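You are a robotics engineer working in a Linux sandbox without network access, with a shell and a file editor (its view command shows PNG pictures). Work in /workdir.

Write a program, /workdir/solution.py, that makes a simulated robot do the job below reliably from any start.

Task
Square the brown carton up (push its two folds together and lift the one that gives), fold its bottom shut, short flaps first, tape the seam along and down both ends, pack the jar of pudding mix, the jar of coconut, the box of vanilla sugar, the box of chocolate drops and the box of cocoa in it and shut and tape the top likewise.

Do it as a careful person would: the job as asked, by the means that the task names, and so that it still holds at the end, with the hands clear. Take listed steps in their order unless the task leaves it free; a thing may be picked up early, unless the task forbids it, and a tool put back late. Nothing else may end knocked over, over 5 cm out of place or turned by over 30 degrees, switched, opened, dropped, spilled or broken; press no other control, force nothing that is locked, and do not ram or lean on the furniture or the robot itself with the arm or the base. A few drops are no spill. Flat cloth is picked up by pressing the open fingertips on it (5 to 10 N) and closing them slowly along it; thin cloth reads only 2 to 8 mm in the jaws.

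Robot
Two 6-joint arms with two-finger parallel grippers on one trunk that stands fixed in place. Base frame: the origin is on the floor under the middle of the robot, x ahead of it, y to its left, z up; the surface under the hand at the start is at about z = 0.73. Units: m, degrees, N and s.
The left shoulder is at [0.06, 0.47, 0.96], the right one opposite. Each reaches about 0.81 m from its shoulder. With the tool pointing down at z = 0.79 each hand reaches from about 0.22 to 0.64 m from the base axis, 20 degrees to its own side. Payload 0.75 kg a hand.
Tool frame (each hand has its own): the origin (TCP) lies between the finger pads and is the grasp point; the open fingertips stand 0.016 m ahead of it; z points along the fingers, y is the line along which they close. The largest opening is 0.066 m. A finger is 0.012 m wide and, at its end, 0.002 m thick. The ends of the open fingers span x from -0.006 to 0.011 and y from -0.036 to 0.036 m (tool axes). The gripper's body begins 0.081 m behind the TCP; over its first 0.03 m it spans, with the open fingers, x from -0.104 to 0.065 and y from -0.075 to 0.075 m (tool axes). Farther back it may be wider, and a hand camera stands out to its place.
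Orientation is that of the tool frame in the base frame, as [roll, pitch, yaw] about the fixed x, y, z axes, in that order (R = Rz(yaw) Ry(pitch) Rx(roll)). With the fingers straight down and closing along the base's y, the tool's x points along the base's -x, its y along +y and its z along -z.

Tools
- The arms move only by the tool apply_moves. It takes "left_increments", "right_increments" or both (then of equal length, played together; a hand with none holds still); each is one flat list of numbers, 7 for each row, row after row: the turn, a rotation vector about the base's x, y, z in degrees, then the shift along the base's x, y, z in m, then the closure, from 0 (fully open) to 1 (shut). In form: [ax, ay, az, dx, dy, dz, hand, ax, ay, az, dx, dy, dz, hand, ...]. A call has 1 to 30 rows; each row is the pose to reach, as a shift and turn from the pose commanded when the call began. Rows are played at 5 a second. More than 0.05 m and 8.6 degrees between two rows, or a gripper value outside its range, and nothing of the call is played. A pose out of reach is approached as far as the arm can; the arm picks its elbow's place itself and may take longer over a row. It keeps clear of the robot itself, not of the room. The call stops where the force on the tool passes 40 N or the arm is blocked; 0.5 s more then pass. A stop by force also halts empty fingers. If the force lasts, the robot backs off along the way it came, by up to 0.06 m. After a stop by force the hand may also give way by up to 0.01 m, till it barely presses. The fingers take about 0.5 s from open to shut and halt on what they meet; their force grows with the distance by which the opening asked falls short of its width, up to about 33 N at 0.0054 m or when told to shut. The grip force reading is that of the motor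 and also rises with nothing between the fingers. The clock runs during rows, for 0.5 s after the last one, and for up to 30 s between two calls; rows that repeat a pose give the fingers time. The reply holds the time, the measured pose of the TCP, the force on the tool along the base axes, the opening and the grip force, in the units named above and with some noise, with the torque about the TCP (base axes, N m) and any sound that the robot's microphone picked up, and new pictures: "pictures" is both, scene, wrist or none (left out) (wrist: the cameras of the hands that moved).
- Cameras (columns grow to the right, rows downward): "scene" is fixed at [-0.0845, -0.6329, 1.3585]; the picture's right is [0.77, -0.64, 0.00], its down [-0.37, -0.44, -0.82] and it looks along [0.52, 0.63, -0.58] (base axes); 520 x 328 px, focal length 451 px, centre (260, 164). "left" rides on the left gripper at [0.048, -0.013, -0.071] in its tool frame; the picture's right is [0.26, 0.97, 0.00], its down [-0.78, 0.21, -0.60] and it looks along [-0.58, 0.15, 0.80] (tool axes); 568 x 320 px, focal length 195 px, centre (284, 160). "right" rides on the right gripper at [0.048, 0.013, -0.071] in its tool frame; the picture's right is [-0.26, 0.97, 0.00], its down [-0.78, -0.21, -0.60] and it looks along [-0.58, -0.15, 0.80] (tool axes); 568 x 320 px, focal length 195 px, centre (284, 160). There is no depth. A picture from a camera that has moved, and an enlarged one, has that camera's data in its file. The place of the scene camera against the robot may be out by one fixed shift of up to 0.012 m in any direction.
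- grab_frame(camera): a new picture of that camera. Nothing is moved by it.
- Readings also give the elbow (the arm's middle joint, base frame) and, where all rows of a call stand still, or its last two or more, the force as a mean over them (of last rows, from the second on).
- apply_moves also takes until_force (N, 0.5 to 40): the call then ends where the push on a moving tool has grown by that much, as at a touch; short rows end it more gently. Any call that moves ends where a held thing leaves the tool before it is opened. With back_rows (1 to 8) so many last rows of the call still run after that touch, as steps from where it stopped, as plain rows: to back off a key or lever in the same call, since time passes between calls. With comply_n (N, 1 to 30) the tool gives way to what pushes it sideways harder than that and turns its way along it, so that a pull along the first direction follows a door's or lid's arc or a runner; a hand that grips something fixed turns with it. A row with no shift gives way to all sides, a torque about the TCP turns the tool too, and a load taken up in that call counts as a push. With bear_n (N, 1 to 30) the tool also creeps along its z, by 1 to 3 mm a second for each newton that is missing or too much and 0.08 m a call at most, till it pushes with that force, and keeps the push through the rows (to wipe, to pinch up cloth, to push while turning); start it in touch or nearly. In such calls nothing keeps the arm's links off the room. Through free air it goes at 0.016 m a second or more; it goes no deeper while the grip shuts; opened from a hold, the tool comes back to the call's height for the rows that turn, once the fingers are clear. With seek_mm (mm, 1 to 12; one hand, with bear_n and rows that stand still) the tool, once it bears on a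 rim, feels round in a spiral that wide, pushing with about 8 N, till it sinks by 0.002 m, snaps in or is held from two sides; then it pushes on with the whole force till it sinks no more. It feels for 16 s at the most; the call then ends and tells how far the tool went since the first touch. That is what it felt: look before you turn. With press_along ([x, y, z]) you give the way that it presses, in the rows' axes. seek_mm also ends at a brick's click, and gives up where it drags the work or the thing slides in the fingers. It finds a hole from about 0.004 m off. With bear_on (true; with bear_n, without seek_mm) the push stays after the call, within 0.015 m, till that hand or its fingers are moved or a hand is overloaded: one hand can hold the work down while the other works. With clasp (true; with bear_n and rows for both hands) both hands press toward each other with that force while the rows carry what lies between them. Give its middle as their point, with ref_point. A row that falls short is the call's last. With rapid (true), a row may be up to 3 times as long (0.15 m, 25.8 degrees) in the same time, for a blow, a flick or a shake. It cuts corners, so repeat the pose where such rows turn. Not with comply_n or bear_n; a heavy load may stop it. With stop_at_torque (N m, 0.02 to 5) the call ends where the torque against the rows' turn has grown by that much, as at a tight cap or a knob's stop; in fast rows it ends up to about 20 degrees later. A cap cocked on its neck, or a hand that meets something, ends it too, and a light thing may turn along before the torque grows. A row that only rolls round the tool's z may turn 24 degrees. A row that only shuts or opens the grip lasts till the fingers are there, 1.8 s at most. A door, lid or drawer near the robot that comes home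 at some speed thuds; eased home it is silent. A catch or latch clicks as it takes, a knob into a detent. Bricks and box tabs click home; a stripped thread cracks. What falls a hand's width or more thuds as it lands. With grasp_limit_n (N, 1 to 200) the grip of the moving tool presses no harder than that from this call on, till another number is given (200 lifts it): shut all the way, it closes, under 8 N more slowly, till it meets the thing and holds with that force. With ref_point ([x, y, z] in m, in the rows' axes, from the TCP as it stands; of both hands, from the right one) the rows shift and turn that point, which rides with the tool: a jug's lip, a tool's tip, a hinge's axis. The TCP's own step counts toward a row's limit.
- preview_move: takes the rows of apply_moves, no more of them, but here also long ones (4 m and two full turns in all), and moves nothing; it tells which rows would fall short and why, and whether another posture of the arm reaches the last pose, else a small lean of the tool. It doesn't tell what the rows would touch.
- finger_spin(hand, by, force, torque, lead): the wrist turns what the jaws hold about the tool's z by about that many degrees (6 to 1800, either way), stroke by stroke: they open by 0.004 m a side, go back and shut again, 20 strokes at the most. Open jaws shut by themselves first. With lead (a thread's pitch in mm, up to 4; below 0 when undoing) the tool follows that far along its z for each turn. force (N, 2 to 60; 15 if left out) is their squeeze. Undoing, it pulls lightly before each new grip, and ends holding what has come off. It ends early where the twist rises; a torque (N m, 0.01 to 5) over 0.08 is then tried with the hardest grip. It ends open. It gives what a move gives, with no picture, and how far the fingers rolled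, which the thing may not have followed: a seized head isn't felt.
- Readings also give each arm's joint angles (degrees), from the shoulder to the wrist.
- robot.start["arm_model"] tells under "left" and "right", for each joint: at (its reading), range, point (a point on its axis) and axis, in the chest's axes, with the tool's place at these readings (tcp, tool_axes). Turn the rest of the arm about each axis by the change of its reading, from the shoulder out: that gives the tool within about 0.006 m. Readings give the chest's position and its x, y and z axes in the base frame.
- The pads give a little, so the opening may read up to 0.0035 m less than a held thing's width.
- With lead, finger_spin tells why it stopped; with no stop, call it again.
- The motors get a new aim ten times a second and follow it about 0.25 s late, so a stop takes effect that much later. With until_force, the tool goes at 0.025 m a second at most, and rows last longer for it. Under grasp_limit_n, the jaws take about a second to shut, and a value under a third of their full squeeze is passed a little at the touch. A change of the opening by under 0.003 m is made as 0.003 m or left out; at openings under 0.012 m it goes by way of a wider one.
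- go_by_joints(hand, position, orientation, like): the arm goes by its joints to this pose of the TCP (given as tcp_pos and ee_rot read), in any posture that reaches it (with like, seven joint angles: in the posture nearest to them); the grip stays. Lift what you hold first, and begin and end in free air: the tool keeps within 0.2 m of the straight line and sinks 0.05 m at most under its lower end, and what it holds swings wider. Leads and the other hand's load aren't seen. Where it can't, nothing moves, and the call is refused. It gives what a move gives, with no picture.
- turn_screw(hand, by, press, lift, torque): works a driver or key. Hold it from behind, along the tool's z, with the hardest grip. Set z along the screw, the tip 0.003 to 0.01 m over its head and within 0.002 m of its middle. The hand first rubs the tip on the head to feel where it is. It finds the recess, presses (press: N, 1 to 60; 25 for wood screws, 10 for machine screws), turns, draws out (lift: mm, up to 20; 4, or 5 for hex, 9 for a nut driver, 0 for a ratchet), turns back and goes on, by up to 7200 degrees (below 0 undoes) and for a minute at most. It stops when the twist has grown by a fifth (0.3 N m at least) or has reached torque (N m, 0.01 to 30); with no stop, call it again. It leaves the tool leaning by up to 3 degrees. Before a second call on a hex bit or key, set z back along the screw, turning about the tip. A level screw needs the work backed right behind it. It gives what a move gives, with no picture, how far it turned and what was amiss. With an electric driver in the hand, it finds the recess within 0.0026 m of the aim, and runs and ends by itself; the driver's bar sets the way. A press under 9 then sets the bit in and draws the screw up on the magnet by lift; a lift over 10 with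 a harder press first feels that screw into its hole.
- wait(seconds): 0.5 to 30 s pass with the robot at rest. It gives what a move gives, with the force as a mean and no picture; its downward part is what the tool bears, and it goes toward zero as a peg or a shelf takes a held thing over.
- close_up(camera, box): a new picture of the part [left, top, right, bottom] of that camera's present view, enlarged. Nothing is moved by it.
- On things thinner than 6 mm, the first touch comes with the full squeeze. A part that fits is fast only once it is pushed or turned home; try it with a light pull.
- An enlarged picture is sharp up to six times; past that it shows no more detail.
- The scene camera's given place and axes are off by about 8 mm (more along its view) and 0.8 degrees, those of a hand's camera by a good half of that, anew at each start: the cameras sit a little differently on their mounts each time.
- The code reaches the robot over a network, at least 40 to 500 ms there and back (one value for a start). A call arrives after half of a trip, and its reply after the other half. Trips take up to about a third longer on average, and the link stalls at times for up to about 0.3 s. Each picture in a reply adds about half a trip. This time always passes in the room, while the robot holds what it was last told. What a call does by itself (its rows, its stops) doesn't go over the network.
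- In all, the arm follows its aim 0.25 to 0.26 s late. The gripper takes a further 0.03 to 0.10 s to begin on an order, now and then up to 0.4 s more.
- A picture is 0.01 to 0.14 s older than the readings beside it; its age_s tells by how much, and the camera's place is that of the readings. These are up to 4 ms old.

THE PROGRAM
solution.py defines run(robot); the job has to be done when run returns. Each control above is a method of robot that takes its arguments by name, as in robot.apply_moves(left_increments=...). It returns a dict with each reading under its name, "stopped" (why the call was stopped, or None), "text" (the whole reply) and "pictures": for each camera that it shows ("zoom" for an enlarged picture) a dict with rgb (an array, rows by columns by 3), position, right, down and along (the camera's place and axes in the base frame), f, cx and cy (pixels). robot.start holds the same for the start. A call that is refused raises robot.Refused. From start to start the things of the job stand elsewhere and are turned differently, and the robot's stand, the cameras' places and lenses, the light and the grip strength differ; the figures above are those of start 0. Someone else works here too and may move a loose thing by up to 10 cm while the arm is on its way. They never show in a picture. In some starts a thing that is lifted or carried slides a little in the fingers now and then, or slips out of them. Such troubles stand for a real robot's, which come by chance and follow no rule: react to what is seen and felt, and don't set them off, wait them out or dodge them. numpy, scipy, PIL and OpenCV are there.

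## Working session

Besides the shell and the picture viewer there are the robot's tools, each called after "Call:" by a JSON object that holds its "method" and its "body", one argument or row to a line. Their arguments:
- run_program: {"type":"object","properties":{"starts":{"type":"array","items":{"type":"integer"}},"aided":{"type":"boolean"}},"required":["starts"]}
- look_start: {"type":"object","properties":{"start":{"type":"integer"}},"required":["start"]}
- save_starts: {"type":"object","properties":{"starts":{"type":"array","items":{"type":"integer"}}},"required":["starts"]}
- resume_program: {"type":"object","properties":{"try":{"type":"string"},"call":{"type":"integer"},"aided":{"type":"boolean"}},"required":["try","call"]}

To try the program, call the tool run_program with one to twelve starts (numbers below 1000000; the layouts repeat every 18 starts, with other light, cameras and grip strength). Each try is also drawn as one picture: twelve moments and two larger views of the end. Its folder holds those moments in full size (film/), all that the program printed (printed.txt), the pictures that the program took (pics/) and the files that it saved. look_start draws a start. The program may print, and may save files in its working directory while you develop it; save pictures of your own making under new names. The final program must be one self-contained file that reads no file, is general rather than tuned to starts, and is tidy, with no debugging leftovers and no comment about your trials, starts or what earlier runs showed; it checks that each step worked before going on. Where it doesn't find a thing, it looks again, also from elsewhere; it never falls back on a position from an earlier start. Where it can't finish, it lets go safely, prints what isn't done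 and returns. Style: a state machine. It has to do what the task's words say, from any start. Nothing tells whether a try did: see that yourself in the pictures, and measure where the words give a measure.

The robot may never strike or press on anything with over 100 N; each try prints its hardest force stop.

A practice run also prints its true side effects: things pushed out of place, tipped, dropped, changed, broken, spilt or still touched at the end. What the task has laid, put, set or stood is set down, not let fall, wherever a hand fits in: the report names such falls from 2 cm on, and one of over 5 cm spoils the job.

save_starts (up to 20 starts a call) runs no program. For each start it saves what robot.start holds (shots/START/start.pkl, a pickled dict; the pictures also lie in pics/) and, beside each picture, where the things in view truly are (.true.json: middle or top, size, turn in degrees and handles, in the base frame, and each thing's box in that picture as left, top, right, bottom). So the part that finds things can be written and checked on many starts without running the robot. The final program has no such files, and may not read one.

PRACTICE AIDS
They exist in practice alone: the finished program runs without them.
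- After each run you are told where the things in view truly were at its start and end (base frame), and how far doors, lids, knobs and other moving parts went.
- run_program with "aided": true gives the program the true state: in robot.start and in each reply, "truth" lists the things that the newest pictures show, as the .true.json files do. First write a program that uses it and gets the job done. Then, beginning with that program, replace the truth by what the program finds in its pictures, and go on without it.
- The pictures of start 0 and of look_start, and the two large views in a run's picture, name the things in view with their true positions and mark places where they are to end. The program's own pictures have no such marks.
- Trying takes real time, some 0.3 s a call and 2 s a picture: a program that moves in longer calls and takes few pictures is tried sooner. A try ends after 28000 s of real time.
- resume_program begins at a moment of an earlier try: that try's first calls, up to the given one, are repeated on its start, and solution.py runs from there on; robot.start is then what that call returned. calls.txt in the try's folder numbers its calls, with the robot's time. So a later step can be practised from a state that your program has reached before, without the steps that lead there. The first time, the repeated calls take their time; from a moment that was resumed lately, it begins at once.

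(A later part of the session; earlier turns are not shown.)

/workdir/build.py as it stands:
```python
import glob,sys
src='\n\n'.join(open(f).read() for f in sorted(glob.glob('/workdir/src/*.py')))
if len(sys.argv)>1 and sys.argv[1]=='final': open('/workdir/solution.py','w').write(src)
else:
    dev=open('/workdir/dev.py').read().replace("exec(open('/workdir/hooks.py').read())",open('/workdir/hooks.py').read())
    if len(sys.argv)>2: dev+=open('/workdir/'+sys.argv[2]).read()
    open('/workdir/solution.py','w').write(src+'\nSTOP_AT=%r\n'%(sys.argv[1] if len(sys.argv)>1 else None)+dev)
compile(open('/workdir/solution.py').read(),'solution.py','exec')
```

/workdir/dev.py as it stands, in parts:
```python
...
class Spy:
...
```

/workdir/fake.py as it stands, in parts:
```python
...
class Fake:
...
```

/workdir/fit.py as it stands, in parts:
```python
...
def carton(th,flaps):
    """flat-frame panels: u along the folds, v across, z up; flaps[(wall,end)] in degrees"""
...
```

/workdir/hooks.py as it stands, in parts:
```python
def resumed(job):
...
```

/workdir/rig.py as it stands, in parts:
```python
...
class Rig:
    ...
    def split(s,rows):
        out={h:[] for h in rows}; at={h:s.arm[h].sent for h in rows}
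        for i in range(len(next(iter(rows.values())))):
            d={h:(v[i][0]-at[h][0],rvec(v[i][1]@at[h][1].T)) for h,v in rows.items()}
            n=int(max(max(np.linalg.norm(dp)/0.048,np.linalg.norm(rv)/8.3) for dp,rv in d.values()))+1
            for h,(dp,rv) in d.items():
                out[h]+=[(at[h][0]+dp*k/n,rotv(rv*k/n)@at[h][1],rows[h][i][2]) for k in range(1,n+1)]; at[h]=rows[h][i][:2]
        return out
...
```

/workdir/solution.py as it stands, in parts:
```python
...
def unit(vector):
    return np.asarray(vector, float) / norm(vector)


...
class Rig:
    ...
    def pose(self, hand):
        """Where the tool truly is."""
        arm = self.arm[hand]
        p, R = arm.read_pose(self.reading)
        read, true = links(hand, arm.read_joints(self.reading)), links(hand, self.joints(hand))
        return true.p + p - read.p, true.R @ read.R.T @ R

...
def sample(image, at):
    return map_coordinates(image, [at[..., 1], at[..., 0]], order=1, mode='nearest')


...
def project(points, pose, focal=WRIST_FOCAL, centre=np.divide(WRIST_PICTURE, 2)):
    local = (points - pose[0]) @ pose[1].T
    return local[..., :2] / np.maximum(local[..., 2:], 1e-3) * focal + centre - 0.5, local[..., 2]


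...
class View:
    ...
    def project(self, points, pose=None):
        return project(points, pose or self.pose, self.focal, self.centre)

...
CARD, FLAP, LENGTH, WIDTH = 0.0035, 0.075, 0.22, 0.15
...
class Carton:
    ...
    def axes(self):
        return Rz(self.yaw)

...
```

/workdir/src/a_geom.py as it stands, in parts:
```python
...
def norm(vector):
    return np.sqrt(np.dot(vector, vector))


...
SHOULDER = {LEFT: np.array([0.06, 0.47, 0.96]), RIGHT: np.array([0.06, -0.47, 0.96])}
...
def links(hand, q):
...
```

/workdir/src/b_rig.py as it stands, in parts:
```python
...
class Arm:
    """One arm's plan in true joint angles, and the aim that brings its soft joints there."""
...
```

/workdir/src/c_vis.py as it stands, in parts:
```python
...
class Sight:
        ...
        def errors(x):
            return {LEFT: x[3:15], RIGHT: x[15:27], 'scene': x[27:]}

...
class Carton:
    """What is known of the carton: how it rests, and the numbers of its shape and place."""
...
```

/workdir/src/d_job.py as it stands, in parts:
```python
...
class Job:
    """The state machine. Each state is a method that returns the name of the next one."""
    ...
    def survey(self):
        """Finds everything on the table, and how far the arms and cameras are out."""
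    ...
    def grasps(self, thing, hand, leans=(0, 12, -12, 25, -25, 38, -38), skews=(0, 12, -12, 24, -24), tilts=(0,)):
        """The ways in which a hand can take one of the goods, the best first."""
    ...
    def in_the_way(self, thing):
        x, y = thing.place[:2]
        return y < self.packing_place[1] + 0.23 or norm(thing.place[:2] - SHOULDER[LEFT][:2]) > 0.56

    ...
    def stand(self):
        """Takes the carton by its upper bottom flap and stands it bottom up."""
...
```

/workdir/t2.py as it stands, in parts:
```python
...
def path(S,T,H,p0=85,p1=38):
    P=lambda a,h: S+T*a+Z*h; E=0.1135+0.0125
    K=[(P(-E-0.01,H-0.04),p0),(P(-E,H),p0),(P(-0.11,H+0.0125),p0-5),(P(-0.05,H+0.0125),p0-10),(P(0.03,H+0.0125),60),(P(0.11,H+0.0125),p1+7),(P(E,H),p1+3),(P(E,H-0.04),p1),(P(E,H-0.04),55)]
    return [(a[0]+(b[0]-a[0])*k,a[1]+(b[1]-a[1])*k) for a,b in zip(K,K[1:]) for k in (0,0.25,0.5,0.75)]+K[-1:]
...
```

```bash
cd /workdir; cat > off.py <<'E'
"""load a checkpoint of a run offline, with a kinematic robot: job=load('078_start12', call)"""
from fake import *
import os,re,sys,types,time
S.OFFLINE=True
def load(run,call,state=None):
    line=[l for l in open(f'runs/{run}/calls.txt') if l.split()[0]==str(call)][0]; clock=float(line.split()[1])
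    want=[l for l in open(f'runs/{run}/log.txt') if l.startswith('==') and f'call {call} ' in l][0].split()
    t0=os.path.getmtime(f'runs/{run}/log.txt'); ref=pickle.load(open(f'runs/{run}/survey.pkl','rb'))[2]['left'] if os.path.exists(f'runs/{run}/survey.pkl') else None
    for f in sorted(os.listdir('ck'),key=lambda f:abs(os.path.getmtime('ck/'+f)-t0)):
        if abs(float(f.split('_')[0])*5-clock)<0.6:
            job,n,truth=pickle.load(open('ck/'+f,'rb'))
            if n==call and (ref is None or np.allclose(ref,job.sight.errors['left'])): break
    else: raise SystemExit('no checkpoint')
    fk=Fake(0); v=np.array(f[:-3].split('_'),float)
    for h,q in zip(S.HANDS,(v[1:8],v[8:])):
        fk.q[h]=np.delete(q,2); fk.cmd[h]=job.rig.arm[h].sent; a=S.links(h,fk.q[h])
        fk.r.update({h+'_tcp_pos':a.p,h+'_ee_rot':Rotation.from_matrix(a.R).as_euler('xyz',degrees=True),h+'_joint angles':q,h+'_opening':job.rig.arm[h].width})
    spy=S.Spy(fk); spy.n=n; fresh=S.Job(spy)
    for o,nw in ((job.rig,fresh.rig),(job,fresh)):
        for k,v in vars(nw).items(): vars(o).setdefault(k,v)
    job.rig.robot=spy; job.rig.reading=dict(fk.r); S.JOB=job; job.true=truth; S.resumed(job)
    if state: job.state=state
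    return job
def blind():
    S.Job.sees=lambda *a:True; S.Carton.measure=lambda *a:True; S.Job.check_hold=lambda *a:None; S.Job.check_flat=lambda *a:None
def trace(hand):
    row=S.Arm.row; T=[]
    def r(a,q):
        if a.hand==hand: T.append(q.copy())
        return row(a,q)
    S.Arm.row=r; return T
E
cat > t41.py <<'E'
from off import *
for run,call in (('078_start12',218),('078_start4',201)):
    j=load(run,call); T=trace('right'); j.stand(); T=np.array(T); print(run,j.rig.arm['right'].zero.round(1)); print(T[::3].round().astype(int)[-22:])
E
python build.py None; python t41.py 2>&1 | grep -v "^   "; sed -n 225,230p runs/078_start12/calls.txt; python - <<'E'
import pickle
s=pickle.load(open('/workdir/shots/0/start.pkl','rb'))
for j in s['arm_model']['right']['joints'] if 'joints' in s['arm_model']['right'] else s['arm_model']['right'].items(): print(j)
E
```

```text
078_start12 [-1.   0.4 -0.4 -0.7  2.9 -0.8]
[[  41  -18  117   -7   62    1]
 [  52  -21  119  -29   66   14]
 [  62  -13  125  -48   66   27]
 [  71   -5  131  -68   66   40]
 [  81    2  138  -87   66   53]
 [  84   11  141  -97   66   65]
 [  79   14  139 -102   64   67]
 [  74   17  136 -107   62   68]
 [  73   13  136 -106   59   64]
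 [  67    2  135 -102   47   50]
 [  60   -4  129  -89   34   30]
 [  55   -5  123  -65   28    4]
 [  50   -4  115  -37   29  -26]
 [  45    0  107  -16   35  -47]
 [  42    5   98   -4   44  -59]
 [  39   11   89    4   54  -66]
 [  36   18   79    8   64  -70]
 [  35   26   67   12   74  -72]
 [  34   36   54   14   85  -72]
 [  34   36   56   14   83  -73]
 [  34   36   56   14   83  -73]
 [  33   35   51   14   89  -72]]
078_start4 [ 0.1  0.5 -0.5 -2.8  1.6  1.3]
[[  40  -17  116   -7   62    1]
 [  51  -20  119  -29   65   14]
 [  61  -13  125  -49   65   27]
 [  70   -5  131  -69   65   40]
 [  79    2  138  -89   65   53]
 [  82   11  141  -99   66   65]
 [  77   14  139 -104   63   67]
 [  72   17  136 -109   61   68]
 [  71   13  136 -108   59   65]
 [  66    2  134 -103   46   50]
 [  59   -3  129  -90   34   30]
 [  54   -5  122  -65   28    3]
 [  49   -3  115  -36   29  -27]
 [  45    0  107  -16   35  -47]
 [  41    5   98   -4   44  -59]
 [  39   11   88    4   54  -66]
 [  36   18   78    8   64  -70]
 [  35   27   67   12   74  -71]
 [  34   36   54   14   85  -72]
 [  34   36   56   14   83  -72]
 [  34   36   56   14   83  -72]
 [  33   36   51   14   89  -72]]
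225 500.8 s grab_frame
226 507.6 s apply_moves
227 508.5 s apply_moves
228 508.7 s grab_frame
229 510.2 s apply_moves
230 511.4 s wait
('at', [42.96, 17.22, 0.0, 82.07, 0.09, 81.34, 42.88])
('range', [[-175.0, 175.0], [-104.0, 70.0], [0.0, 0.0], [2.0, 178.0], [-175.0, 175.0], [-105.0, 126.0], [-175.0, 175.0]])
('point', [[0.06, -0.47, -0.0481], [0.06, -0.47, 0.0], [0.06, -0.47, 0.0], [0.1666, -0.3707, 0.2689], [0.3111, -0.2362, 0.2366], [0.3833, -0.169, 0.2205], [0.3824, -0.1696, 0.1158]])
('axis', [[0.0, 0.0, 1.0], [-0.6814, 0.7319, 0.0], [0.0, 0.0, 0.0], [-0.6814, 0.7319, 0.0], [0.7223, 0.6725, -0.1614], [-0.6812, 0.7321, 0.0016], [-0.0091, -0.0063, -0.9999]])
('slides', [False, False, False, False, False, False, False])
('tcp', [0.3816, -0.1702, 0.0208])
('tool_axes', [[-1.0, -0.0003, 0.0083], [-0.0004, 1.0, -0.0063], [-0.0083, -0.0063, -0.9999]])
```

```bash
cd /workdir; cat > mont.py <<'E'
import sys,cv2,numpy as np
ims=[cv2.imread(f) for f in sys.argv[2:]]; cols=int(sys.argv[1]); w=1280//cols
ims=[cv2.resize(i,(w,int(w*0.62)),interpolation=cv2.INTER_CUBIC) for i in ims]
ims=[(255*(i/255.)**0.7).astype(np.uint8) for i in ims]
while len(ims)%cols: ims.append(ims[0]*0)
cv2.imwrite('/workdir/m.png',np.vstack([np.hstack(ims[i:i+cols]) for i in range(0,len(ims),cols)]))
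E
ls runs/078_start12/pics | tail -8; ls runs/078_start4/pics | tail -4; python mont.py 2 runs/078_start12/pics/22[58]_scene.png runs/078_start4/pics/2{07,10}_scene.png; cat runs/078_start12/printed.txt | cut -c1-300 | head
```

```text
252_left.json
252_left.png
253_right.json
253_right.png
261_scene.json
261_scene.png
264_scene.json
264_scene.png
244_scene.json
244_scene.png
247_scene.json
247_scene.png[ WARN:0@0.010] global loadsave.cpp:275 findDecoder imread_('runs/078_start12/pics/22[58]_scene.png'): can't open/read file: check file path/integrity
[ WARN:0@0.010] global loadsave.cpp:275 findDecoder imread_('runs/078_start4/pics/207_scene.png'): can't open/read file: check file path/integrity
[ WARN:0@0.010] global loadsave.cpp:275 findDecoder imread_('runs/078_start4/pics/210_scene.png'): can't open/read file: check file path/integrity
Traceback (most recent call last):
  File "/workdir/mont.py", line 3, in <module>
    ims=[cv2.resize(i,(w,int(w*0.62)),interpolation=cv2.INTER_CUBIC) for i in ims]
         ~~~~~~~~~~^^^^^^^^^^^^^^^^^^^^^^^^^^^^^^^^^^^^^^^^^^^^^^^^^
cv2.error: OpenCV(4.12.0) /io/opencv/modules/imgproc/src/resize.cpp:4208: error: (-215:Assertion failed) !ssize.empty() in function 'resize'
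```

```bash
cd /workdir; python mont.py 2 runs/078_start12/pics/26[14]_scene.png runs/078_start4/pics/24{4,7}_scene.png; ls runs/078_start12/film
```

```text
00_0s.png
01_21s.png
02_68s.png
03_93s.png
04_119s.png
05_150s.png
06_211s.png
07_257s.png
08_300s.png
09_349s.png
10_487s.png
11_511s.png
```

View /workdir/m.png

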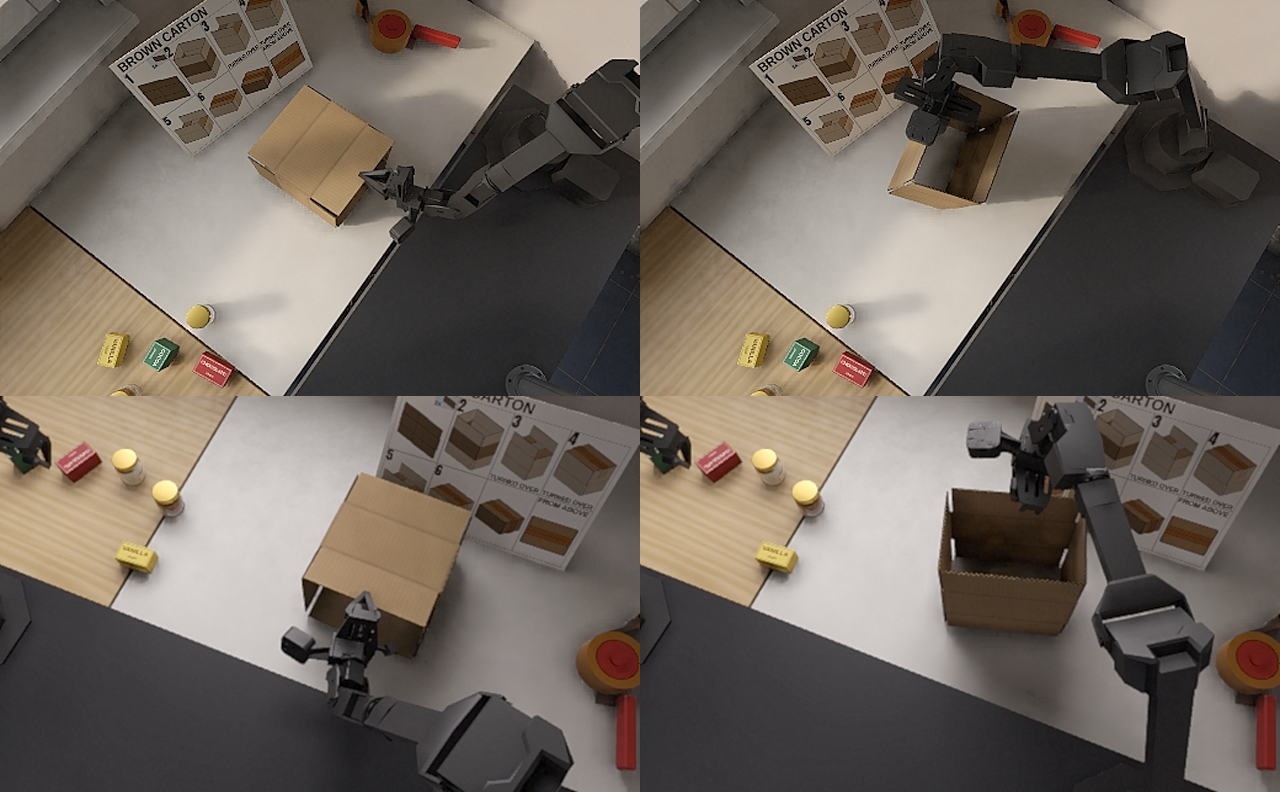

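```bash
cd /workdir; grep -h "SHORT" runs/*/log.txt | cut -c1-220 | tail; grep -h "as far as" runs/*/printed.txt | cut -c1-420 | tail -8; sed -n '/== tape/,$p' runs/078_start8/log.txt | cut -c1-150; grep -A3 "== hold_shut" runs/078_start8/log.txt | cut -c1-200;  echo; sed -n '/== tape/,/== stow/p' runs/078_start16/log.txt | cut -c1-150 | tail -16;  grep -A3 "== hold_shut" runs/078_start16/log.txt | cut -c1-200
```

```text
   SHORT call 186 right hand out of reach, approached as far as the arm can: row 1 (row 1: the arm would meet the robot's body; short by 0.013 m and 0.0 degrees)
   SHORT call 194 right hand out of reach, approached as far as the arm can: row 1 (row 1: the arm would meet the robot's body; short by 0.013 m and 0.0 degrees)
   SHORT call 202 right hand out of reach, approached as far as the arm can: row 1 (row 1: the arm would meet the robot's body; short by 0.012 m and 0.0 degrees)
   SHORT call 210 right hand out of reach, approached as far as the arm can: row 1 (row 1: the arm would meet the robot's body; short by 0.012 m and 0.0 degrees)
   SHORT call 229 right hand out of reach, approached as far as the arm can: row 1 (row 1: the arm would meet the robot's body; short by 0.011 m and 1.0 degrees)
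   SHORT call 237 right hand out of reach, approached as far as the arm can: row 1 (row 1: the arm would meet the robot's body; short by 0.009 m and 0.0 degrees)
   SHORT call 245 right hand out of reach, approached as far as the arm can: row 1 (row 1: the arm would meet the robot's body; short by 0.01 m and 0.0 degrees)
   SHORT call 253 right hand out of reach, approached as far as the arm can: row 1 (row 1: the arm would meet the robot's body; short by 0.009 m and 0.0 degrees)
   SHORT call 261 right hand out of reach, approached as far as the arm can: row 1 (row 1: the arm would meet the robot's body; short by 0.01 m and 0.0 degrees)
   SHORT call 212 right hand out of reach, approached as far as the arm can: row 1 (row 1: the arm can't take that pose from this posture; short by 0.0 m and 3.0 degrees)
FAR right [-0.0153 -0.176  -0.0293] ached as far as the arm can: row 1 (row 1: the arm can't take that pose from this posture; short by 0.009 m and 1.0 degrees)
FAR right [-0.0385 -0.1323 -0.01  ] hed as far as the arm can: row 3 (row 3: joint 6 at its end (1 is at the shoulder); short by 0.011 m and 4.0 degrees)
FAR right [-0.0549 -0.1039  0.0134] ched as far as the arm can: row 2 (row 2: joint 6 at its end (1 is at the shoulder); short by 0.01 m and 3.0 degrees)
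FAR right [-0.0617 -0.0924  0.0292] hed as far as the arm can: row 2 (row 2: joint 6 at its end (1 is at the shoulder); short by 0.011 m and 4.0 degrees)
FAR right [-0.0667 -0.0834  0.046 ] hed as far as the arm can: row 2 (row 2: joint 6 at its end (1 is at the shoulder); short by 0.007 m and 3.0 degrees)
FAR right [-0.0667 -0.0836 -0.0504] hed as far as the arm can: row 1 (row 1: joint 6 at its end (1 is at the shoulder); short by 0.013 m and 1.0 degrees)
== tape call 292 t 593 real 1003 cpu 18
     #293 [-146  20] 70 [-143  2  10] [-2 -1 6] [0 0] 21.8 
     #294 [-136 -48] 70 [-134  2 -50] [-3 -3 7] [0 0] 21.8 
     #296 [-126 -48] 70 [-112  -1 -50] [-3 -2 8] [11 0] 22.4 
     #297 [-126 -43] 70 [-102  -1 -46] [-3 -1 10] [13.5 0 ] 22.6 
     #298 [-126 -48] 70 [-101  -3 -46] [-3 1 9] [16 0] 22.9 
     #299 [-126 -43] 70 [-97 -2 -44] [-3 2 9] [18.5 0 ] 22.9 
     #300 [-126 -48] 70 [-74 -4 -51] [-3 4 11] [21 0] 23.1 
     #301 [-126 -32] 70 [-70 -1 -41] [-3 5 16] [22 0] 23.1 heard: rip
     #302 [-126 -18] 70 [-70 -2 -21] [-3 6 18] [22 0] 23.1 
     #303 [-126  -5] 70 [-70 -1 -6] [-3 7 19] [22 0] 23.1 heard: rip
     #305 [-132  0] 70 [-131  10  9] [-4 1 13] [0 0] 21.8 
     #306 [-129  26] 70 [-130  4  31] [-3 -1 10] [0 0] 21.8 
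     #307 [-105  22] 70 [-105  0  23] [-3 -1 9] [0 0] 21.8 
     #308 [-105  10] 70 [-99  6  5] [-7 -5 9] [ 0 -7] 21.8 
     #309 [-85 10] 70 [-87  3  3] [-6 -7 9] [ 0 -8] 21.8 
     #310 [-65 10] 70 [-82  7  0] [ 0 -11  9] [ 0 -8] 22.1 
     #311 [-45 10] 70 [-64  5  7] [ 6 -14  9] [ 0 -8] 22.9 heard: rip
     #312 [-25 10] 70 [-19 -7 15] [ 3 -10  9] [ 0 -8] 22.9 heard: rip
   begun #313 | bB=90.3 bT=1.4 fB=90.3 lB=90.0 lT=-0.4 rB=90.0 w=88.2 at [  0.381  -0.118 143.804   0.018] | lag [3. 2. 3.] [-0. -4. -5.] F 22 13
     #315 [-2 10] 65 [ 3 -5 14] [ 0 -7 9] [ 0 -7] 22.6 heard: rip
     #316 [20 10] 65 [21 -2 14] [-0 -5 9] [ 0 -8] 22.6 
     #317 [42 10] 65 [42 -1 14] [ 0 -5 9] [ 0 -8] 22.6 heard: rip
     #318 [64 10] 65 [62 -2 14] [ 1 -3 9] [ 0 -8] 22.6 heard: rip
     #319 [86 10] 65 [85 -0 14] [ 2 -3 9] [ 0 -8] 22.6 heard: rip
     #320 [108 10] 65 [107  0 14] [ 2 -3 9] [ 0 -8] 22.6 heard: rip
     #323 [112 24] 60 [119 -1 28] [-2 -3 7] [0 0] 21.6 heard: rip
     #324 [136 20] 30 [137 -1 20] [-3 -2 7] [0 0] 21.6 
     #325 [132 -8] 30 [124 -4 11] [2 1 1] [0 0] 21.8 heard: rip
     #326 [122 -8] 30 [106  1  9] [ 2 0 -5] [-7 0] 22.1 heard: rip
     #327 [122 -24] 30 [100 -1  0] [ 2  1 -11] [-8 0] 22.9 
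     #328 [122 -40] 30 [ 97 -2 -15] [ 2  2 -17] [-8 0] 25.5 
     #329 [122 -56] 30 [ 96 -3 -33] [ 2  4 -23] [-8 0] 28.6 
     #330 [122 -60] 52 [ 81 -6 -38] [ 2  8 -29] [-8 0] 32.8 
   STOP call 331 stopped in row 4 (right hand): the arm was blocked; the commanded pose is now the measured one
tape: stopped in row 4 (right hand): the arm was blocked; the commanded pose is now the measured one
   gun off (gun axes) [-5.2 10.2 15.7] -44.0 61 model -30 84 fresh 0
== END None call 333 t 646 real 1131 cpu 19
== hold_shut call 284 t 575 real 964 cpu 18
   held #290 | bB=90.3 bT=1.2 fB=90.3 lB=90.0 lT=-0.5 rB=90.0 w=88.3 at [  0.411  -0.135 147.674   0.053] | lag [2. 2. 4.] [ 0.  2. -5.] F 24 15
   flat #290 5.7 |  | lag [2. 2. 4.] [ 0.  2. -5.] F 24 15
   gun off (gun axes) [-1.2 -6.   3.8] -41.0 87 model -35 89 fresh 0

     #272 [64 10] 65 [66 -1 11] [-3 -5 10] [ 0 -8] 21.8 heard: rip
     #273 [86 10] 65 [87 0 11] [-4 -5 10] [ 0 -8] 21.8 heard: rip
     #274 [108 10] 65 [107 -0 11] [-3 -5 10] [ 0 -8] 21.8 heard: rip
     #277 [112 24] 60 [114 -4 28] [-4 -3 8] [0 0] 21.8 
     #278 [136 20] 30 [136 -0 21] [-4 -3 7] [0 0] 21.8 
     #279 [132 -8] 30 [129  0 -8] [-2 -3 7] [0 0] 21.8 
     #280 [122 -8] 30 [122  2 -8] [-2 -4 7] [-7 0] 22.0 heard: rip
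     #281 [122 -24] 30 [118  1 -19] [-2 -5 4] [-8 0] 22.2 heard: rip
     #282 [122 -40] 30 [118  2 -37] [-2 -6 3] [-8 0] 22.2 heard: rip
     #283 [122 -56] 30 [117  1 -56] [-2 -6 3] [-8 0] 22.2 
     #284 [122 -60] 52 [118 -2 -56] [-2 -4 0] [-8 0] 22.7 
     #285 [151 -50] 45 [153 -1 -57] [-3 -4 4] [0 0] 22.4 
     #286 [156 80] 45 [157 -2 75] [-4 -3 7] [0 0] 22.4 heard: snap
   taped #288 [3 4 6 3] | bB=90.3 bT=1.7 fB=90.2 lB=90.0 rB=90.0 w=87.5 at [  0.407  -0.131 152.028   0.056] | lag [-2. -1.  3.] [-3.  2. -8.] F 6 11
   gun off (gun axes) [-4.  -6.6  2.8] -29.0 89 model -29 89 fresh 0
== stow_gun call 290 t 553 real 968 cpu 15
== hold_shut call 241 t 478 real 797 cpu 14
   held #247 | bB=90.3 fB=90.3 fT=0.6 lB=90.0 lT=-0.6 rB=90.0 w=87.5 at [  0.408  -0.136 150.18    0.062] | lag [-1. -1.  4.] [ 1.  4. -5.] F 23 16
   flat #247 5.7 |  | lag [-1. -1.  4.] [ 1.  4. -5.] F 23 16
   gun off (gun axes) [-5.5 -4.2  6.3] -31.0 89 model -30 89 fresh 0
```

```bash
cd /workdir; grep "== " runs/078_start8/log.txt | awk '{printf "%s:%s ", $2,$4}'; echo; grep "== " runs/078_start16/log.txt | awk '{printf "%s:%s ", $2,$4}'; echo; grep -h "measured" runs/078_start{8,16}/log.txt | grep -o "#[0-9]* \| w=.*" | tr -d '\n'; sed -n '/== tip_over/,$p' runs/078_start16/log.txt | head -8 | cut -c1-200; ls runs/078_start16/pics/*scene.png | tail -12; ls runs/078_start8/pics/*.png | tail -4
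```

```text
survey:1 clear:39 clear:54 clear:68 clear:82 clear:97 clear:112 clear:128 position:129 position:140 pry:145 judge_opening:163 squeeze:168 judge_opening:177 squeeze:182 judge_opening:190 squeeze:195 judge_opening:204 stand:209 fold_shorts:223 fold_longs:236 fold_longs:249 fetch_gun:271 hold_shut:284 tape:292 END:call 
survey:1 clear:39 clear:53 clear:68 clear:83 clear:98 position:99 position:110 pry:115 judge_opening:133 squeeze:138 judge_opening:147 squeeze:152 judge_opening:160 stand:165 fold_shorts:179 fold_longs:192 fold_longs:206 fetch_gun:228 hold_shut:241 tape:249 stow_gun:290 tip_over:298 tip_over:313 splay:327 END:call 
#133  w=2.0#144  w=2.0#167  w=15.1#181  w=83.3#194  w=83.4#208  w=92.7#227  w=90.5#240  w=90.6#253  w=90.3#275  w=88.3#103  w=2.0#114  w=2.0#137  w=15.0#151  w=81.7#164  w=87.6#183  w=84.4#196  w=87.4#210  w=87.3#232  w=87.5#303  w=87.5#317  w=87.5#332  w=87.5#336  w=87.5#340  w=87.5== tip_over call 298 t 574 real 1007 cpu 15
   measured #303 True q 0.78/1 [ 0.414 -0.129] [153.1   2.   90.   90.   90.   90. ] doubt [0.7 0.6] err [6.2 2.1 1. ] bB=90.3 bT=1.7 fB=90.2 fT=0.4 lB=90.0 lT=-0.5 rB=90.0 w=87.5
   best #303 30.41 30 -30 -1 |  | lag [-2.  0.  4.] [-1.  1. -0.] F 11 8
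   best #303 37.5 10 -60 1 |  | lag [-2.  0.  4.] [-1.  1. -0.] F 11 8
   clasped #308 | bB=90.3 bT=1.2 fB=90.2 lB=90.0 lT=-0.5 rB=90.0 w=87.5 at [  0.409  -0.135 152.085   0.031] | lag [3. 2. 1.] [ 2. -3. -0.] F 18 20
   turned #310 | bB=90.2 bT=1.1 fB=90.2 lB=89.9 rB=89.9 rT=0.7 w=87.5 at [  0.4    -0.113 176.092  91.382] | lag [ 2.  3. -4.] [ 2. -2. -0.] F 8 17
   released #312 | bB=90.2 bT=1.1 fB=90.2 lB=89.9 lT=-0.5 rB=89.9 w=87.5 at [  0.395  -0.112 173.745  87.463] | lag [-1.  3. -1.] [-3. -1. -1.] F 16 14
== tip_over call 313 t 604 real 1060 cpu 16
runs/078_start16/pics/319_scene.png
runs/078_start16/pics/333_scene.png
runs/078_start16/pics/340_scene.png
runs/078_start16/pics/342_scene.png
runs/078_start16/pics/344_scene.png
runs/078_start16/pics/347_scene.png
runs/078_start16/pics/354_scene.png
runs/078_start16/pics/356_scene.png
runs/078_start16/pics/358_scene.png
runs/078_start16/pics/362_scene.png
runs/078_start16/pics/366_scene.png
runs/078_start16/pics/370_scene.png
runs/078_start8/pics/325_scene.png
runs/078_start8/pics/326_right.png
runs/078_start8/pics/348_scene.png
runs/078_start8/pics/367_right.png
```

```bash
cd /workdir; sed -n '/== tape/,/begun/p' runs/078_start16/log.txt | cut -c1-150;  sed -n '/== tape/,/begun/p' runs/076_start3/log.txt | cut -c1-150; sed -n '/== tape/,/begun/p' runs/077_start3/log.txt | cut -c1-150; grep -h "gun off" runs/07[5-7]*/log.txt; python mont.py 2 runs/078_start8/pics/326_right.png runs/078_start8/pics/348_scene.png runs/078_start16/pics/35[68]_scene.png
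```

```text
== tape call 249 t 496 real 837 cpu 15
     #250 [-146  20] 70 [-141  2  8] [-3 -1 6] [0 0] 21.8 
     #251 [-136 -48] 70 [-133  2 -51] [-5 -3 8] [0 0] 21.8 
     #253 [-126 -48] 70 [-115  -3 -51] [-5 -1 9] [11 0] 22.0 
     #254 [-126 -43] 70 [-106  0 -48] [-5 -1 12] [13.5 0 ] 22.2 heard: rip
     #255 [-126 -32] 70 [-101  -1 -37] [-5 -0 15] [14.5 0 ] 22.4 
     #256 [-126 -18] 70 [-100  -1 -19] [-5 0 16] [14.5 0 ] 22.4 heard: rip
     #257 [-126  -5] 70 [-99 -2 -5] [-5 2 16] [14.5 0 ] 22.4 heard: rip
     #259 [-132  0] 70 [-132  5  7] [-5 -1 12] [0 0] 21.8 
     #260 [-129  26] 70 [-130  -1  30] [-4 -1 9] [0 0] 21.8 
     #261 [-105  22] 70 [-107  3  20] [-3 -2 10] [0 0] 21.8 
     #262 [-105  10] 70 [-103  2  10] [-5 -4 10] [ 0 -7] 21.8 heard: rip
     #263 [-85 10] 70 [-85  2 10] [-4 -5 10] [ 0 -8] 21.8 
     #264 [-65 10] 70 [-67 -1 10] [-3 -4 10] [ 0 -8] 21.8 heard: rip
     #265 [-45 10] 70 [-46 -0 10] [-2 -4 10] [ 0 -8] 21.8 heard: rip
     #266 [-25 10] 70 [-24  0 10] [-3 -4 10] [ 0 -8] 21.8 heard: rip
   begun #267 | bB=90.3 bT=0.8 fB=90.3 fT=1.3 lB=90.1 lT=-0.5 rB=90.2 w=87.5 at [  0.407  -0.133 152.037   0.045] | lag [-0. -1.  4.] [ -0.  -1. -10.]
== tape call 262 t 554 real 3 cpu 0
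     #263 [-146  20] 70 [-142  4  9] [-2 -2 6] [0 0] 21.7 
     #264 [-136 -44] 70 [-135  2 -46] [-3 -3 7] [0 0] 21.7 
     #266 [-126 -44] 70 [-120  1 -48] [-3 -4 10] [7 0] 22.1 
     #267 [-126 -44] 70 [-113  1 -45] [-3 -4 10] [9 0] 22.4 
     #268 [-126 -44] 70 [-108  -1 -45] [-3 -4 11] [11 0] 22.5 
     #269 [-126 -44] 70 [-104  -3 -44] [-3 -2 11] [13 0] 22.7 
     #270 [-126 -30] 70 [-102  -1 -37] [-3 -1 15] [14 0] 22.7 heard: rip
     #271 [-126 -17] 70 [-100  -1 -18] [-3 -1 16] [14 0] 22.7 heard: rip
     #272 [-126  -5] 70 [-98 -2 -6] [-3 0 16] [14 0] 22.7 heard: rip
     #274 [-132  0] 70 [-131  4  8] [-4 -2 11] [0 0] 21.7 
     #275 [-129  26] 70 [-131  2  29] [-3 -3 9] [0 0] 21.7 
     #276 [-105  22] 70 [-106  -1  21] [-2 -3 10] [0 0] 21.7 
     #277 [-105  10] 70 [-104  1  14] [-3 -4 10] [ 0 -7] 21.7 heard: rip
     #278 [-85 10] 70 [-88  2 14] [-1 -5 10] [ 0 -8] 21.7 
     #279 [-65 10] 70 [-67  1 14] [-0 -5 10] [ 0 -8] 21.7 heard: rip
     #280 [-45 10] 70 [-45 -1 14] [-0 -5 10] [ 0 -8] 21.7 heard: rip
     #281 [-25 10] 70 [-25  0 14] [-0 -5 10] [ 0 -8] 21.7 heard: rip
   begun #282 | bB=90.3 fB=90.3 fT=-0.7 lB=90.0 lT=-0.4 rB=90.0 w=87.4 at [  0.408  -0.146 151.658   0.016] | lag [2. 0. 6.] [ 0. -3. -6.] F 20 15
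== tape call 580 t 1161 real 853 cpu 8
     #581 [-146  20] 70 [-143  4  12] [-2 -3 5] [0 0] 21.7 
     #582 [-136 -48] 70 [-135  2 -50] [-2 -4 6] [0 0] 21.7 
     #584 [-126 -48] 70 [-110  1 -55] [-2 -4 11] [11 0] 22.9 
     #585 [-126 -43] 70 [-105  2 -49] [-2 -5 14] [13.5 0 ] 22.7 heard: rip, snap, rip
     #586 [-126 -32] 70 [-103  -1 -35] [-2 -5 16] [14.5 0 ] 23.0 heard: rip
     #587 [-126 -18] 70 [-103  -2 -19] [-2 -3 16] [14.5 0 ] 23.1 heard: rip
     #588 [-126  -5] 70 [-101  -2  -4] [-2 -3 16] [14.5 0 ] 23.3 
     #590 [-132  0] 70 [-130  2  11] [-4 -4 10] [0 0] 21.7 
     #591 [-129  26] 70 [-130  0  26] [-3 -4 9] [0 0] 21.7 
     #592 [-105  22] 70 [-106  -0  22] [-3 -3 9] [0 0] 21.7 
     #593 [-105  10] 70 [-105  -0  12] [-3 -3 9] [ 0 -7] 21.7 
     #594 [-85 10] 70 [-87  1 13] [-2 -4 9] [ 0 -8] 21.7 heard: rip
     #595 [-65 10] 70 [-66  2 13] [-1 -5 9] [ 0 -8] 21.7 heard: rip
     #596 [-45 10] 70 [-45  1 13] [-1 -6 9] [ 0 -8] 21.7 heard: rip
     #597 [-25 10] 70 [-26  1 13] [-1 -6 9] [ 0 -8] 21.7 heard: rip
   begun #598 | bT=90.3 fT=90.3 lB=89.7 lT=90.0 rT=90.0 w=88.5 at [  0.404  -0.143 146.931   0.079] | lag [-1. -1.  4.] [-1. -4. -7.] F 21 13
   gun off (gun axes) [8.5 8.8 1.7] -7.0 7 model -8 7 fresh 0
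   gun off (gun axes) [ -2.9  -3.6 -12.6] -31.0 89 model -34 89 fresh 0
   gun off (gun axes) [ 0.5 -6.6 -8.4] -29.0 89 model -31 89 fresh 0
   gun off (gun axes) [ 1.3 -6.6 -9. ] -28.0 89 model -30 89 fresh 0
   gun off (gun axes) [10.1  7.9  2. ] -6.0 7 model -7 7 fresh 0
   gun off (gun axes) [ -2.3  -3.4 -13.6] -33.0 90 model -37 89 fresh 0
   gun off (gun axes) [ 2.3 -7.5 -8. ] -33.0 89 model -34 89 fresh 0
```

View /workdir/m.png

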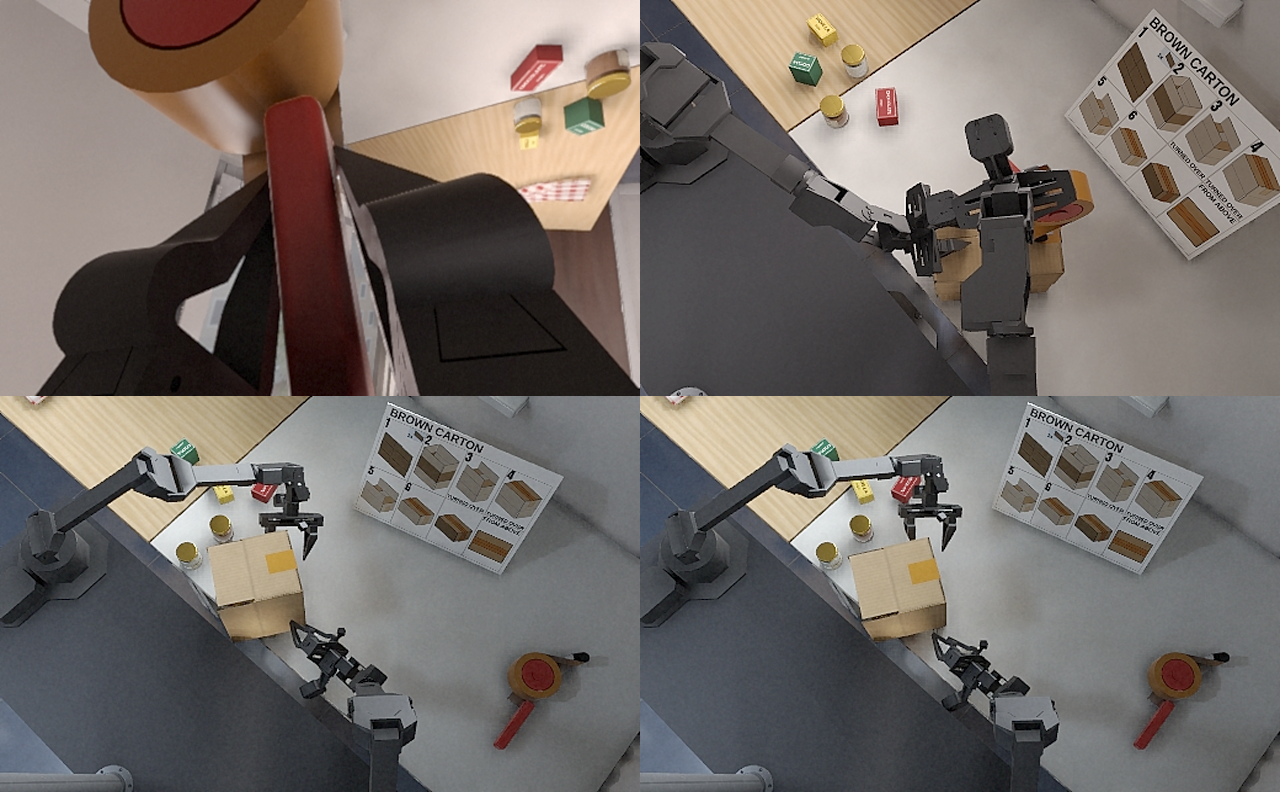

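```bash
cd /workdir; cat > t42.py <<'E'
from off import *
import itertools
for run,call in (('078_start0',85),('078_start2',72)):
    j=load(run,call); print(run,'edge',j.edge)
    for t in j.goods: print('  ',t.name,t.place.round(3),j.in_the_way(t),[len(j.grasps(t,h,tilts=(0,10,-10,20,-20))) for h in S.HANDS], [round(S.norm(t.place[:2]-S.SHOULDER[h][:2]),3) for h in S.HANDS])
    b=j.rig.obstacles['leaflet']; print('  leaflet',(b.centre - b.axes @ [0.05, 0, 0.15]).round(3),'carton',j.carton.numbers.round(3))
E
python t42.py; python mont.py 2 runs/078_start0/film/11*.png runs/078_start2/film/11*.png
```

```text
078_start0 edge 0.23200000000000012
   jar of pudding mix [0.477 0.301 1.29 ] False [105, 0] [np.float64(0.45), np.float64(0.876)]
   jar of coconut [ 0.362  0.3   25.765] False [108, 0] [np.float64(0.347), np.float64(0.827)]
   box of vanilla sugar [  0.522   0.42  208.69 ] False [207, 0] [np.float64(0.465), np.float64(1.003)]
   box of chocolate drops [  0.482   0.52  204.545] False [249, 0] [np.float64(0.425), np.float64(1.076)]
   box of cocoa [  0.591  -0.008 146.23 ] True [0, 0] [np.float64(0.715), np.float64(0.704)]
  leaflet [ 0.656 -0.195  0.73 ] carton [ 0.42  -0.113  0.22   2.   ]
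078_start2 edge 0.28800000000000014
   jar of pudding mix [ 0.507  0.353 -0.225] False [100, 0] [np.float64(0.462), np.float64(0.936)]
   jar of coconut [ 0.478  0.48  47.568] False [110, 0] [np.float64(0.418), np.float64(1.038)]
   box of vanilla sugar [ 0.672  0.207 68.507] True [0, 0] [np.float64(0.666), np.float64(0.913)]
   box of chocolate drops [ 0.458  0.62  98.512] False [281, 0] [np.float64(0.425), np.float64(1.16)]
   box of cocoa [  0.369   0.319 168.701] False [246, 0] [np.float64(0.344), np.float64(0.847)]
  leaflet [ 0.708 -0.146  0.73 ] carton [ 0.475 -0.066  0.054  2.   ]
```

View /workdir/m.png

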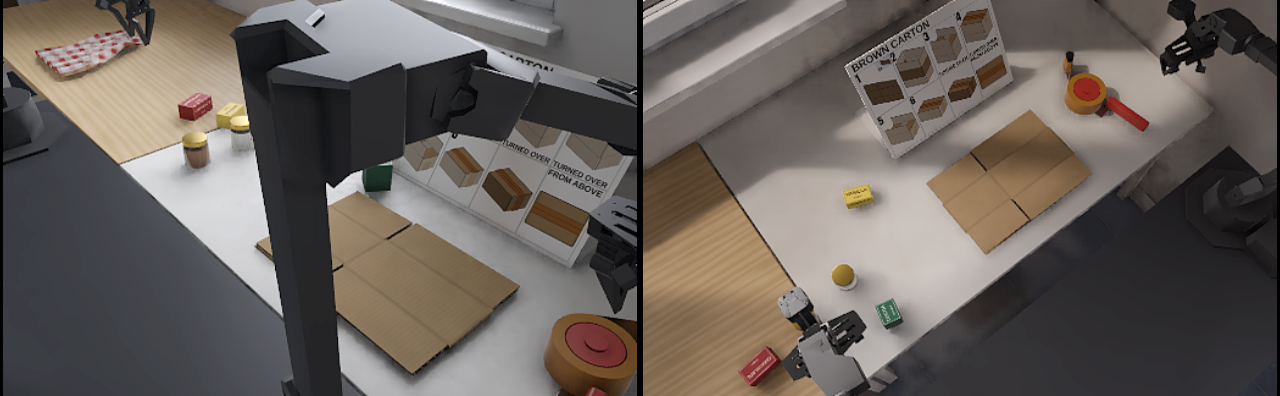

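```bash
cd /workdir; grep -h "w=1[0-9][0-9]" runs/07*/log.txt runs/06*/log.txt | cut -c1-210 | tail -24; cat t40.py
```

```text
   bend #183 126 120.2 | bB=0.9 lB=-0.9 rT=0.5 w=135.0 at [ 0.436 -0.171  2.04   5.517] | lag [  5.  18. -20.] [11. -9. 12.] F 20 28
   bend #185 128 120.1 | bB=0.9 lB=-0.9 rT=0.5 w=135.0 at [ 0.436 -0.171  2.125  5.492] | lag [  5.  18. -20.] [ 12. -12.  16.] F 18 34
   bend #164 126 116.8 | bB=0.5 lB=-0.9 lT=-0.6 rB=0.4 rT=0.8 w=135.0 at [ 0.414 -0.159  1.173  5.7  ] | lag [  6.  19. -19.] [ 11. -12.  10.] F 19 30
   bend #166 128 116.8 | bB=0.5 lB=-0.9 lT=-0.6 rB=0.4 rT=0.8 w=135.0 at [ 0.415 -0.159  1.145  5.656] | lag [  6.  19. -19.] [ 11. -14.  12.] F 20 36
   bend #213 126 117.0 | bB=0.7 lB=-0.5 lT=-0.6 rT=0.8 w=135.0 at [ 0.455 -0.116 -5.149  5.685] | lag [  5.  18. -17.] [ 9. -7.  8.] F 19 17
   bend #215 128 116.1 | bB=0.7 lB=-0.5 lT=-0.6 rT=0.8 w=135.0 at [ 0.458 -0.114 -4.749  5.697] | lag [  6.  21. -17.] [ 11. -10.  12.] F 21 32
   bend #217 130 115.8 | bB=0.7 lB=-0.5 lT=-0.6 rT=0.8 w=135.0 at [ 0.459 -0.113 -4.692  5.691] | lag [  7.  22. -17.] [ 12. -12.  14.] F 21 34
import glob,pickle,numpy as np
from solution import *
for run in sorted(glob.glob('runs/0[67]*/survey.pkl')):
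    views,c,err,truth,log=pickle.load(open(run,'rb')); o=[]
    for name in ('jar of pudding mix','jar of coconut'):
        if name not in truth: continue
        P=np.array(truth[name]['centre']); s=[]
        for v in views:
            toward=heading(v.pose[0]-P)
            pts=np.array([on_table(*P[:2])+Rz(toward+a)@[0.026,0,z] for a in range(-50,51,20) for z in (0.008,0.02,0.032)])
            uv,d=v.project(pts); ok=(d>0.05)&((uv>1)&(uv<np.array(v.rgb.shape[1::-1])-2)).all(1)&(sample(v.blind,uv)==0)
            level=norm((v.pose[0]-P)[:2])/norm(v.pose[0]-P)
            hue,st,br=v.colours
            if level>0.3 and ok.any(): s+=list(sample(st*soft(hue,-10,55,10),uv[ok]))
        o.append((len(s),round(float(np.mean(s)),3)) if s else None)
    print(run,o)
```

```bash
cd /workdir; cat > t43.py <<'E'
import pickle,sys,numpy as np,types
import solution as S
from solution import *
rows=[]
for f in sys.argv[1:]:
    views,rest,was,spread,fit_=pickle.load(open(f,'rb')); c=Carton(rest,fit_.x); r=[]
    for v in views:
        o=[]
        for face in ('top','far','near'):
            u,n=np.meshgrid(np.linspace(-1,1,120),np.linspace(-0.075,0.075,100)); e=LENGTH/2+CARD
            P={'top':[u*0.11,n,0*u+c.hinge+CARD],'far':[0*u-e,n,c.hinge-0.045+u*0.045],'near':[0*u+e,n,c.hinge-0.045+u*0.045]}[face]
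            P=c.origin+np.dstack(P)@c.axes.T; uv,d=v.project(P); uv=uv.astype(np.float32)
            N={'top':Z,'far':-c.axes[:,0],'near':c.axes[:,0]}[face]; ok=unit(v.pose[0]-P.mean((0,1)))@N>0.1
            im=cv2.remap(v.rgb,uv,None,cv2.INTER_LINEAR)*ok; hue,st,br=v.colours
            sm=cv2.remap(np.clip(st*160,0,255).astype(np.uint8),uv,None,cv2.INTER_LINEAR)*ok
            o.append(np.vstack([im,np.dstack([sm]*3)]).astype(np.uint8))
            if ok and face=='top': print(f[5:],v.camera,'tape hue,st',np.median(sample(hue,uv[42:58])).round(),np.median(sample(st,uv[42:58])).round(2),'card',np.median(sample(hue,uv[10:25])).round(),np.median(sample(st,uv[10:25])).round(2))
        r.append(np.hstack(o))
    rows.append(np.hstack(r[:3]))
cv2.imwrite('m.png',np.vstack(rows)[...,::-1])
E
ls runs/076_start3/m*.pkl runs/078_start16/m*.pkl | tr '\n' ' '; python t43.py runs/078_start16/m303.pkl $(ls runs/076_start3/m*.pkl | head -1)
```

```text
runs/076_start3/m321.pkl runs/076_start3/m335.pkl runs/076_start3/m349.pkl runs/078_start16/m103.pkl runs/078_start16/m114.pkl runs/078_start16/m137.pkl runs/078_start16/m151.pkl runs/078_start16/m164.pkl runs/078_start16/m183.pkl runs/078_start16/m196.pkl runs/078_start16/m210.pkl runs/078_start16/m232.pkl runs/078_start16/m303.pkl runs/078_start16/m317.pkl runs/078_start16/m332.pkl runs/078_start16/m336.pkl runs/078_start16/m340.pkl 078_start16/m303.pkl scene tape hue,st 66.0 1.14 card 60.0 0.39
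078_start16/m303.pkl left tape hue,st 68.0 1.28 card 60.0 0.4
078_start16/m303.pkl right tape hue,st 33.0 0.06 card 59.0 0.36
076_start3/m321.pkl scene tape hue,st 68.0 1.16 card 60.0 0.41
076_start3/m321.pkl left tape hue,st 69.0 1.33 card 59.0 0.42
076_start3/m321.pkl right tape hue,st 33.0 0.11 card 63.0 0.33
```

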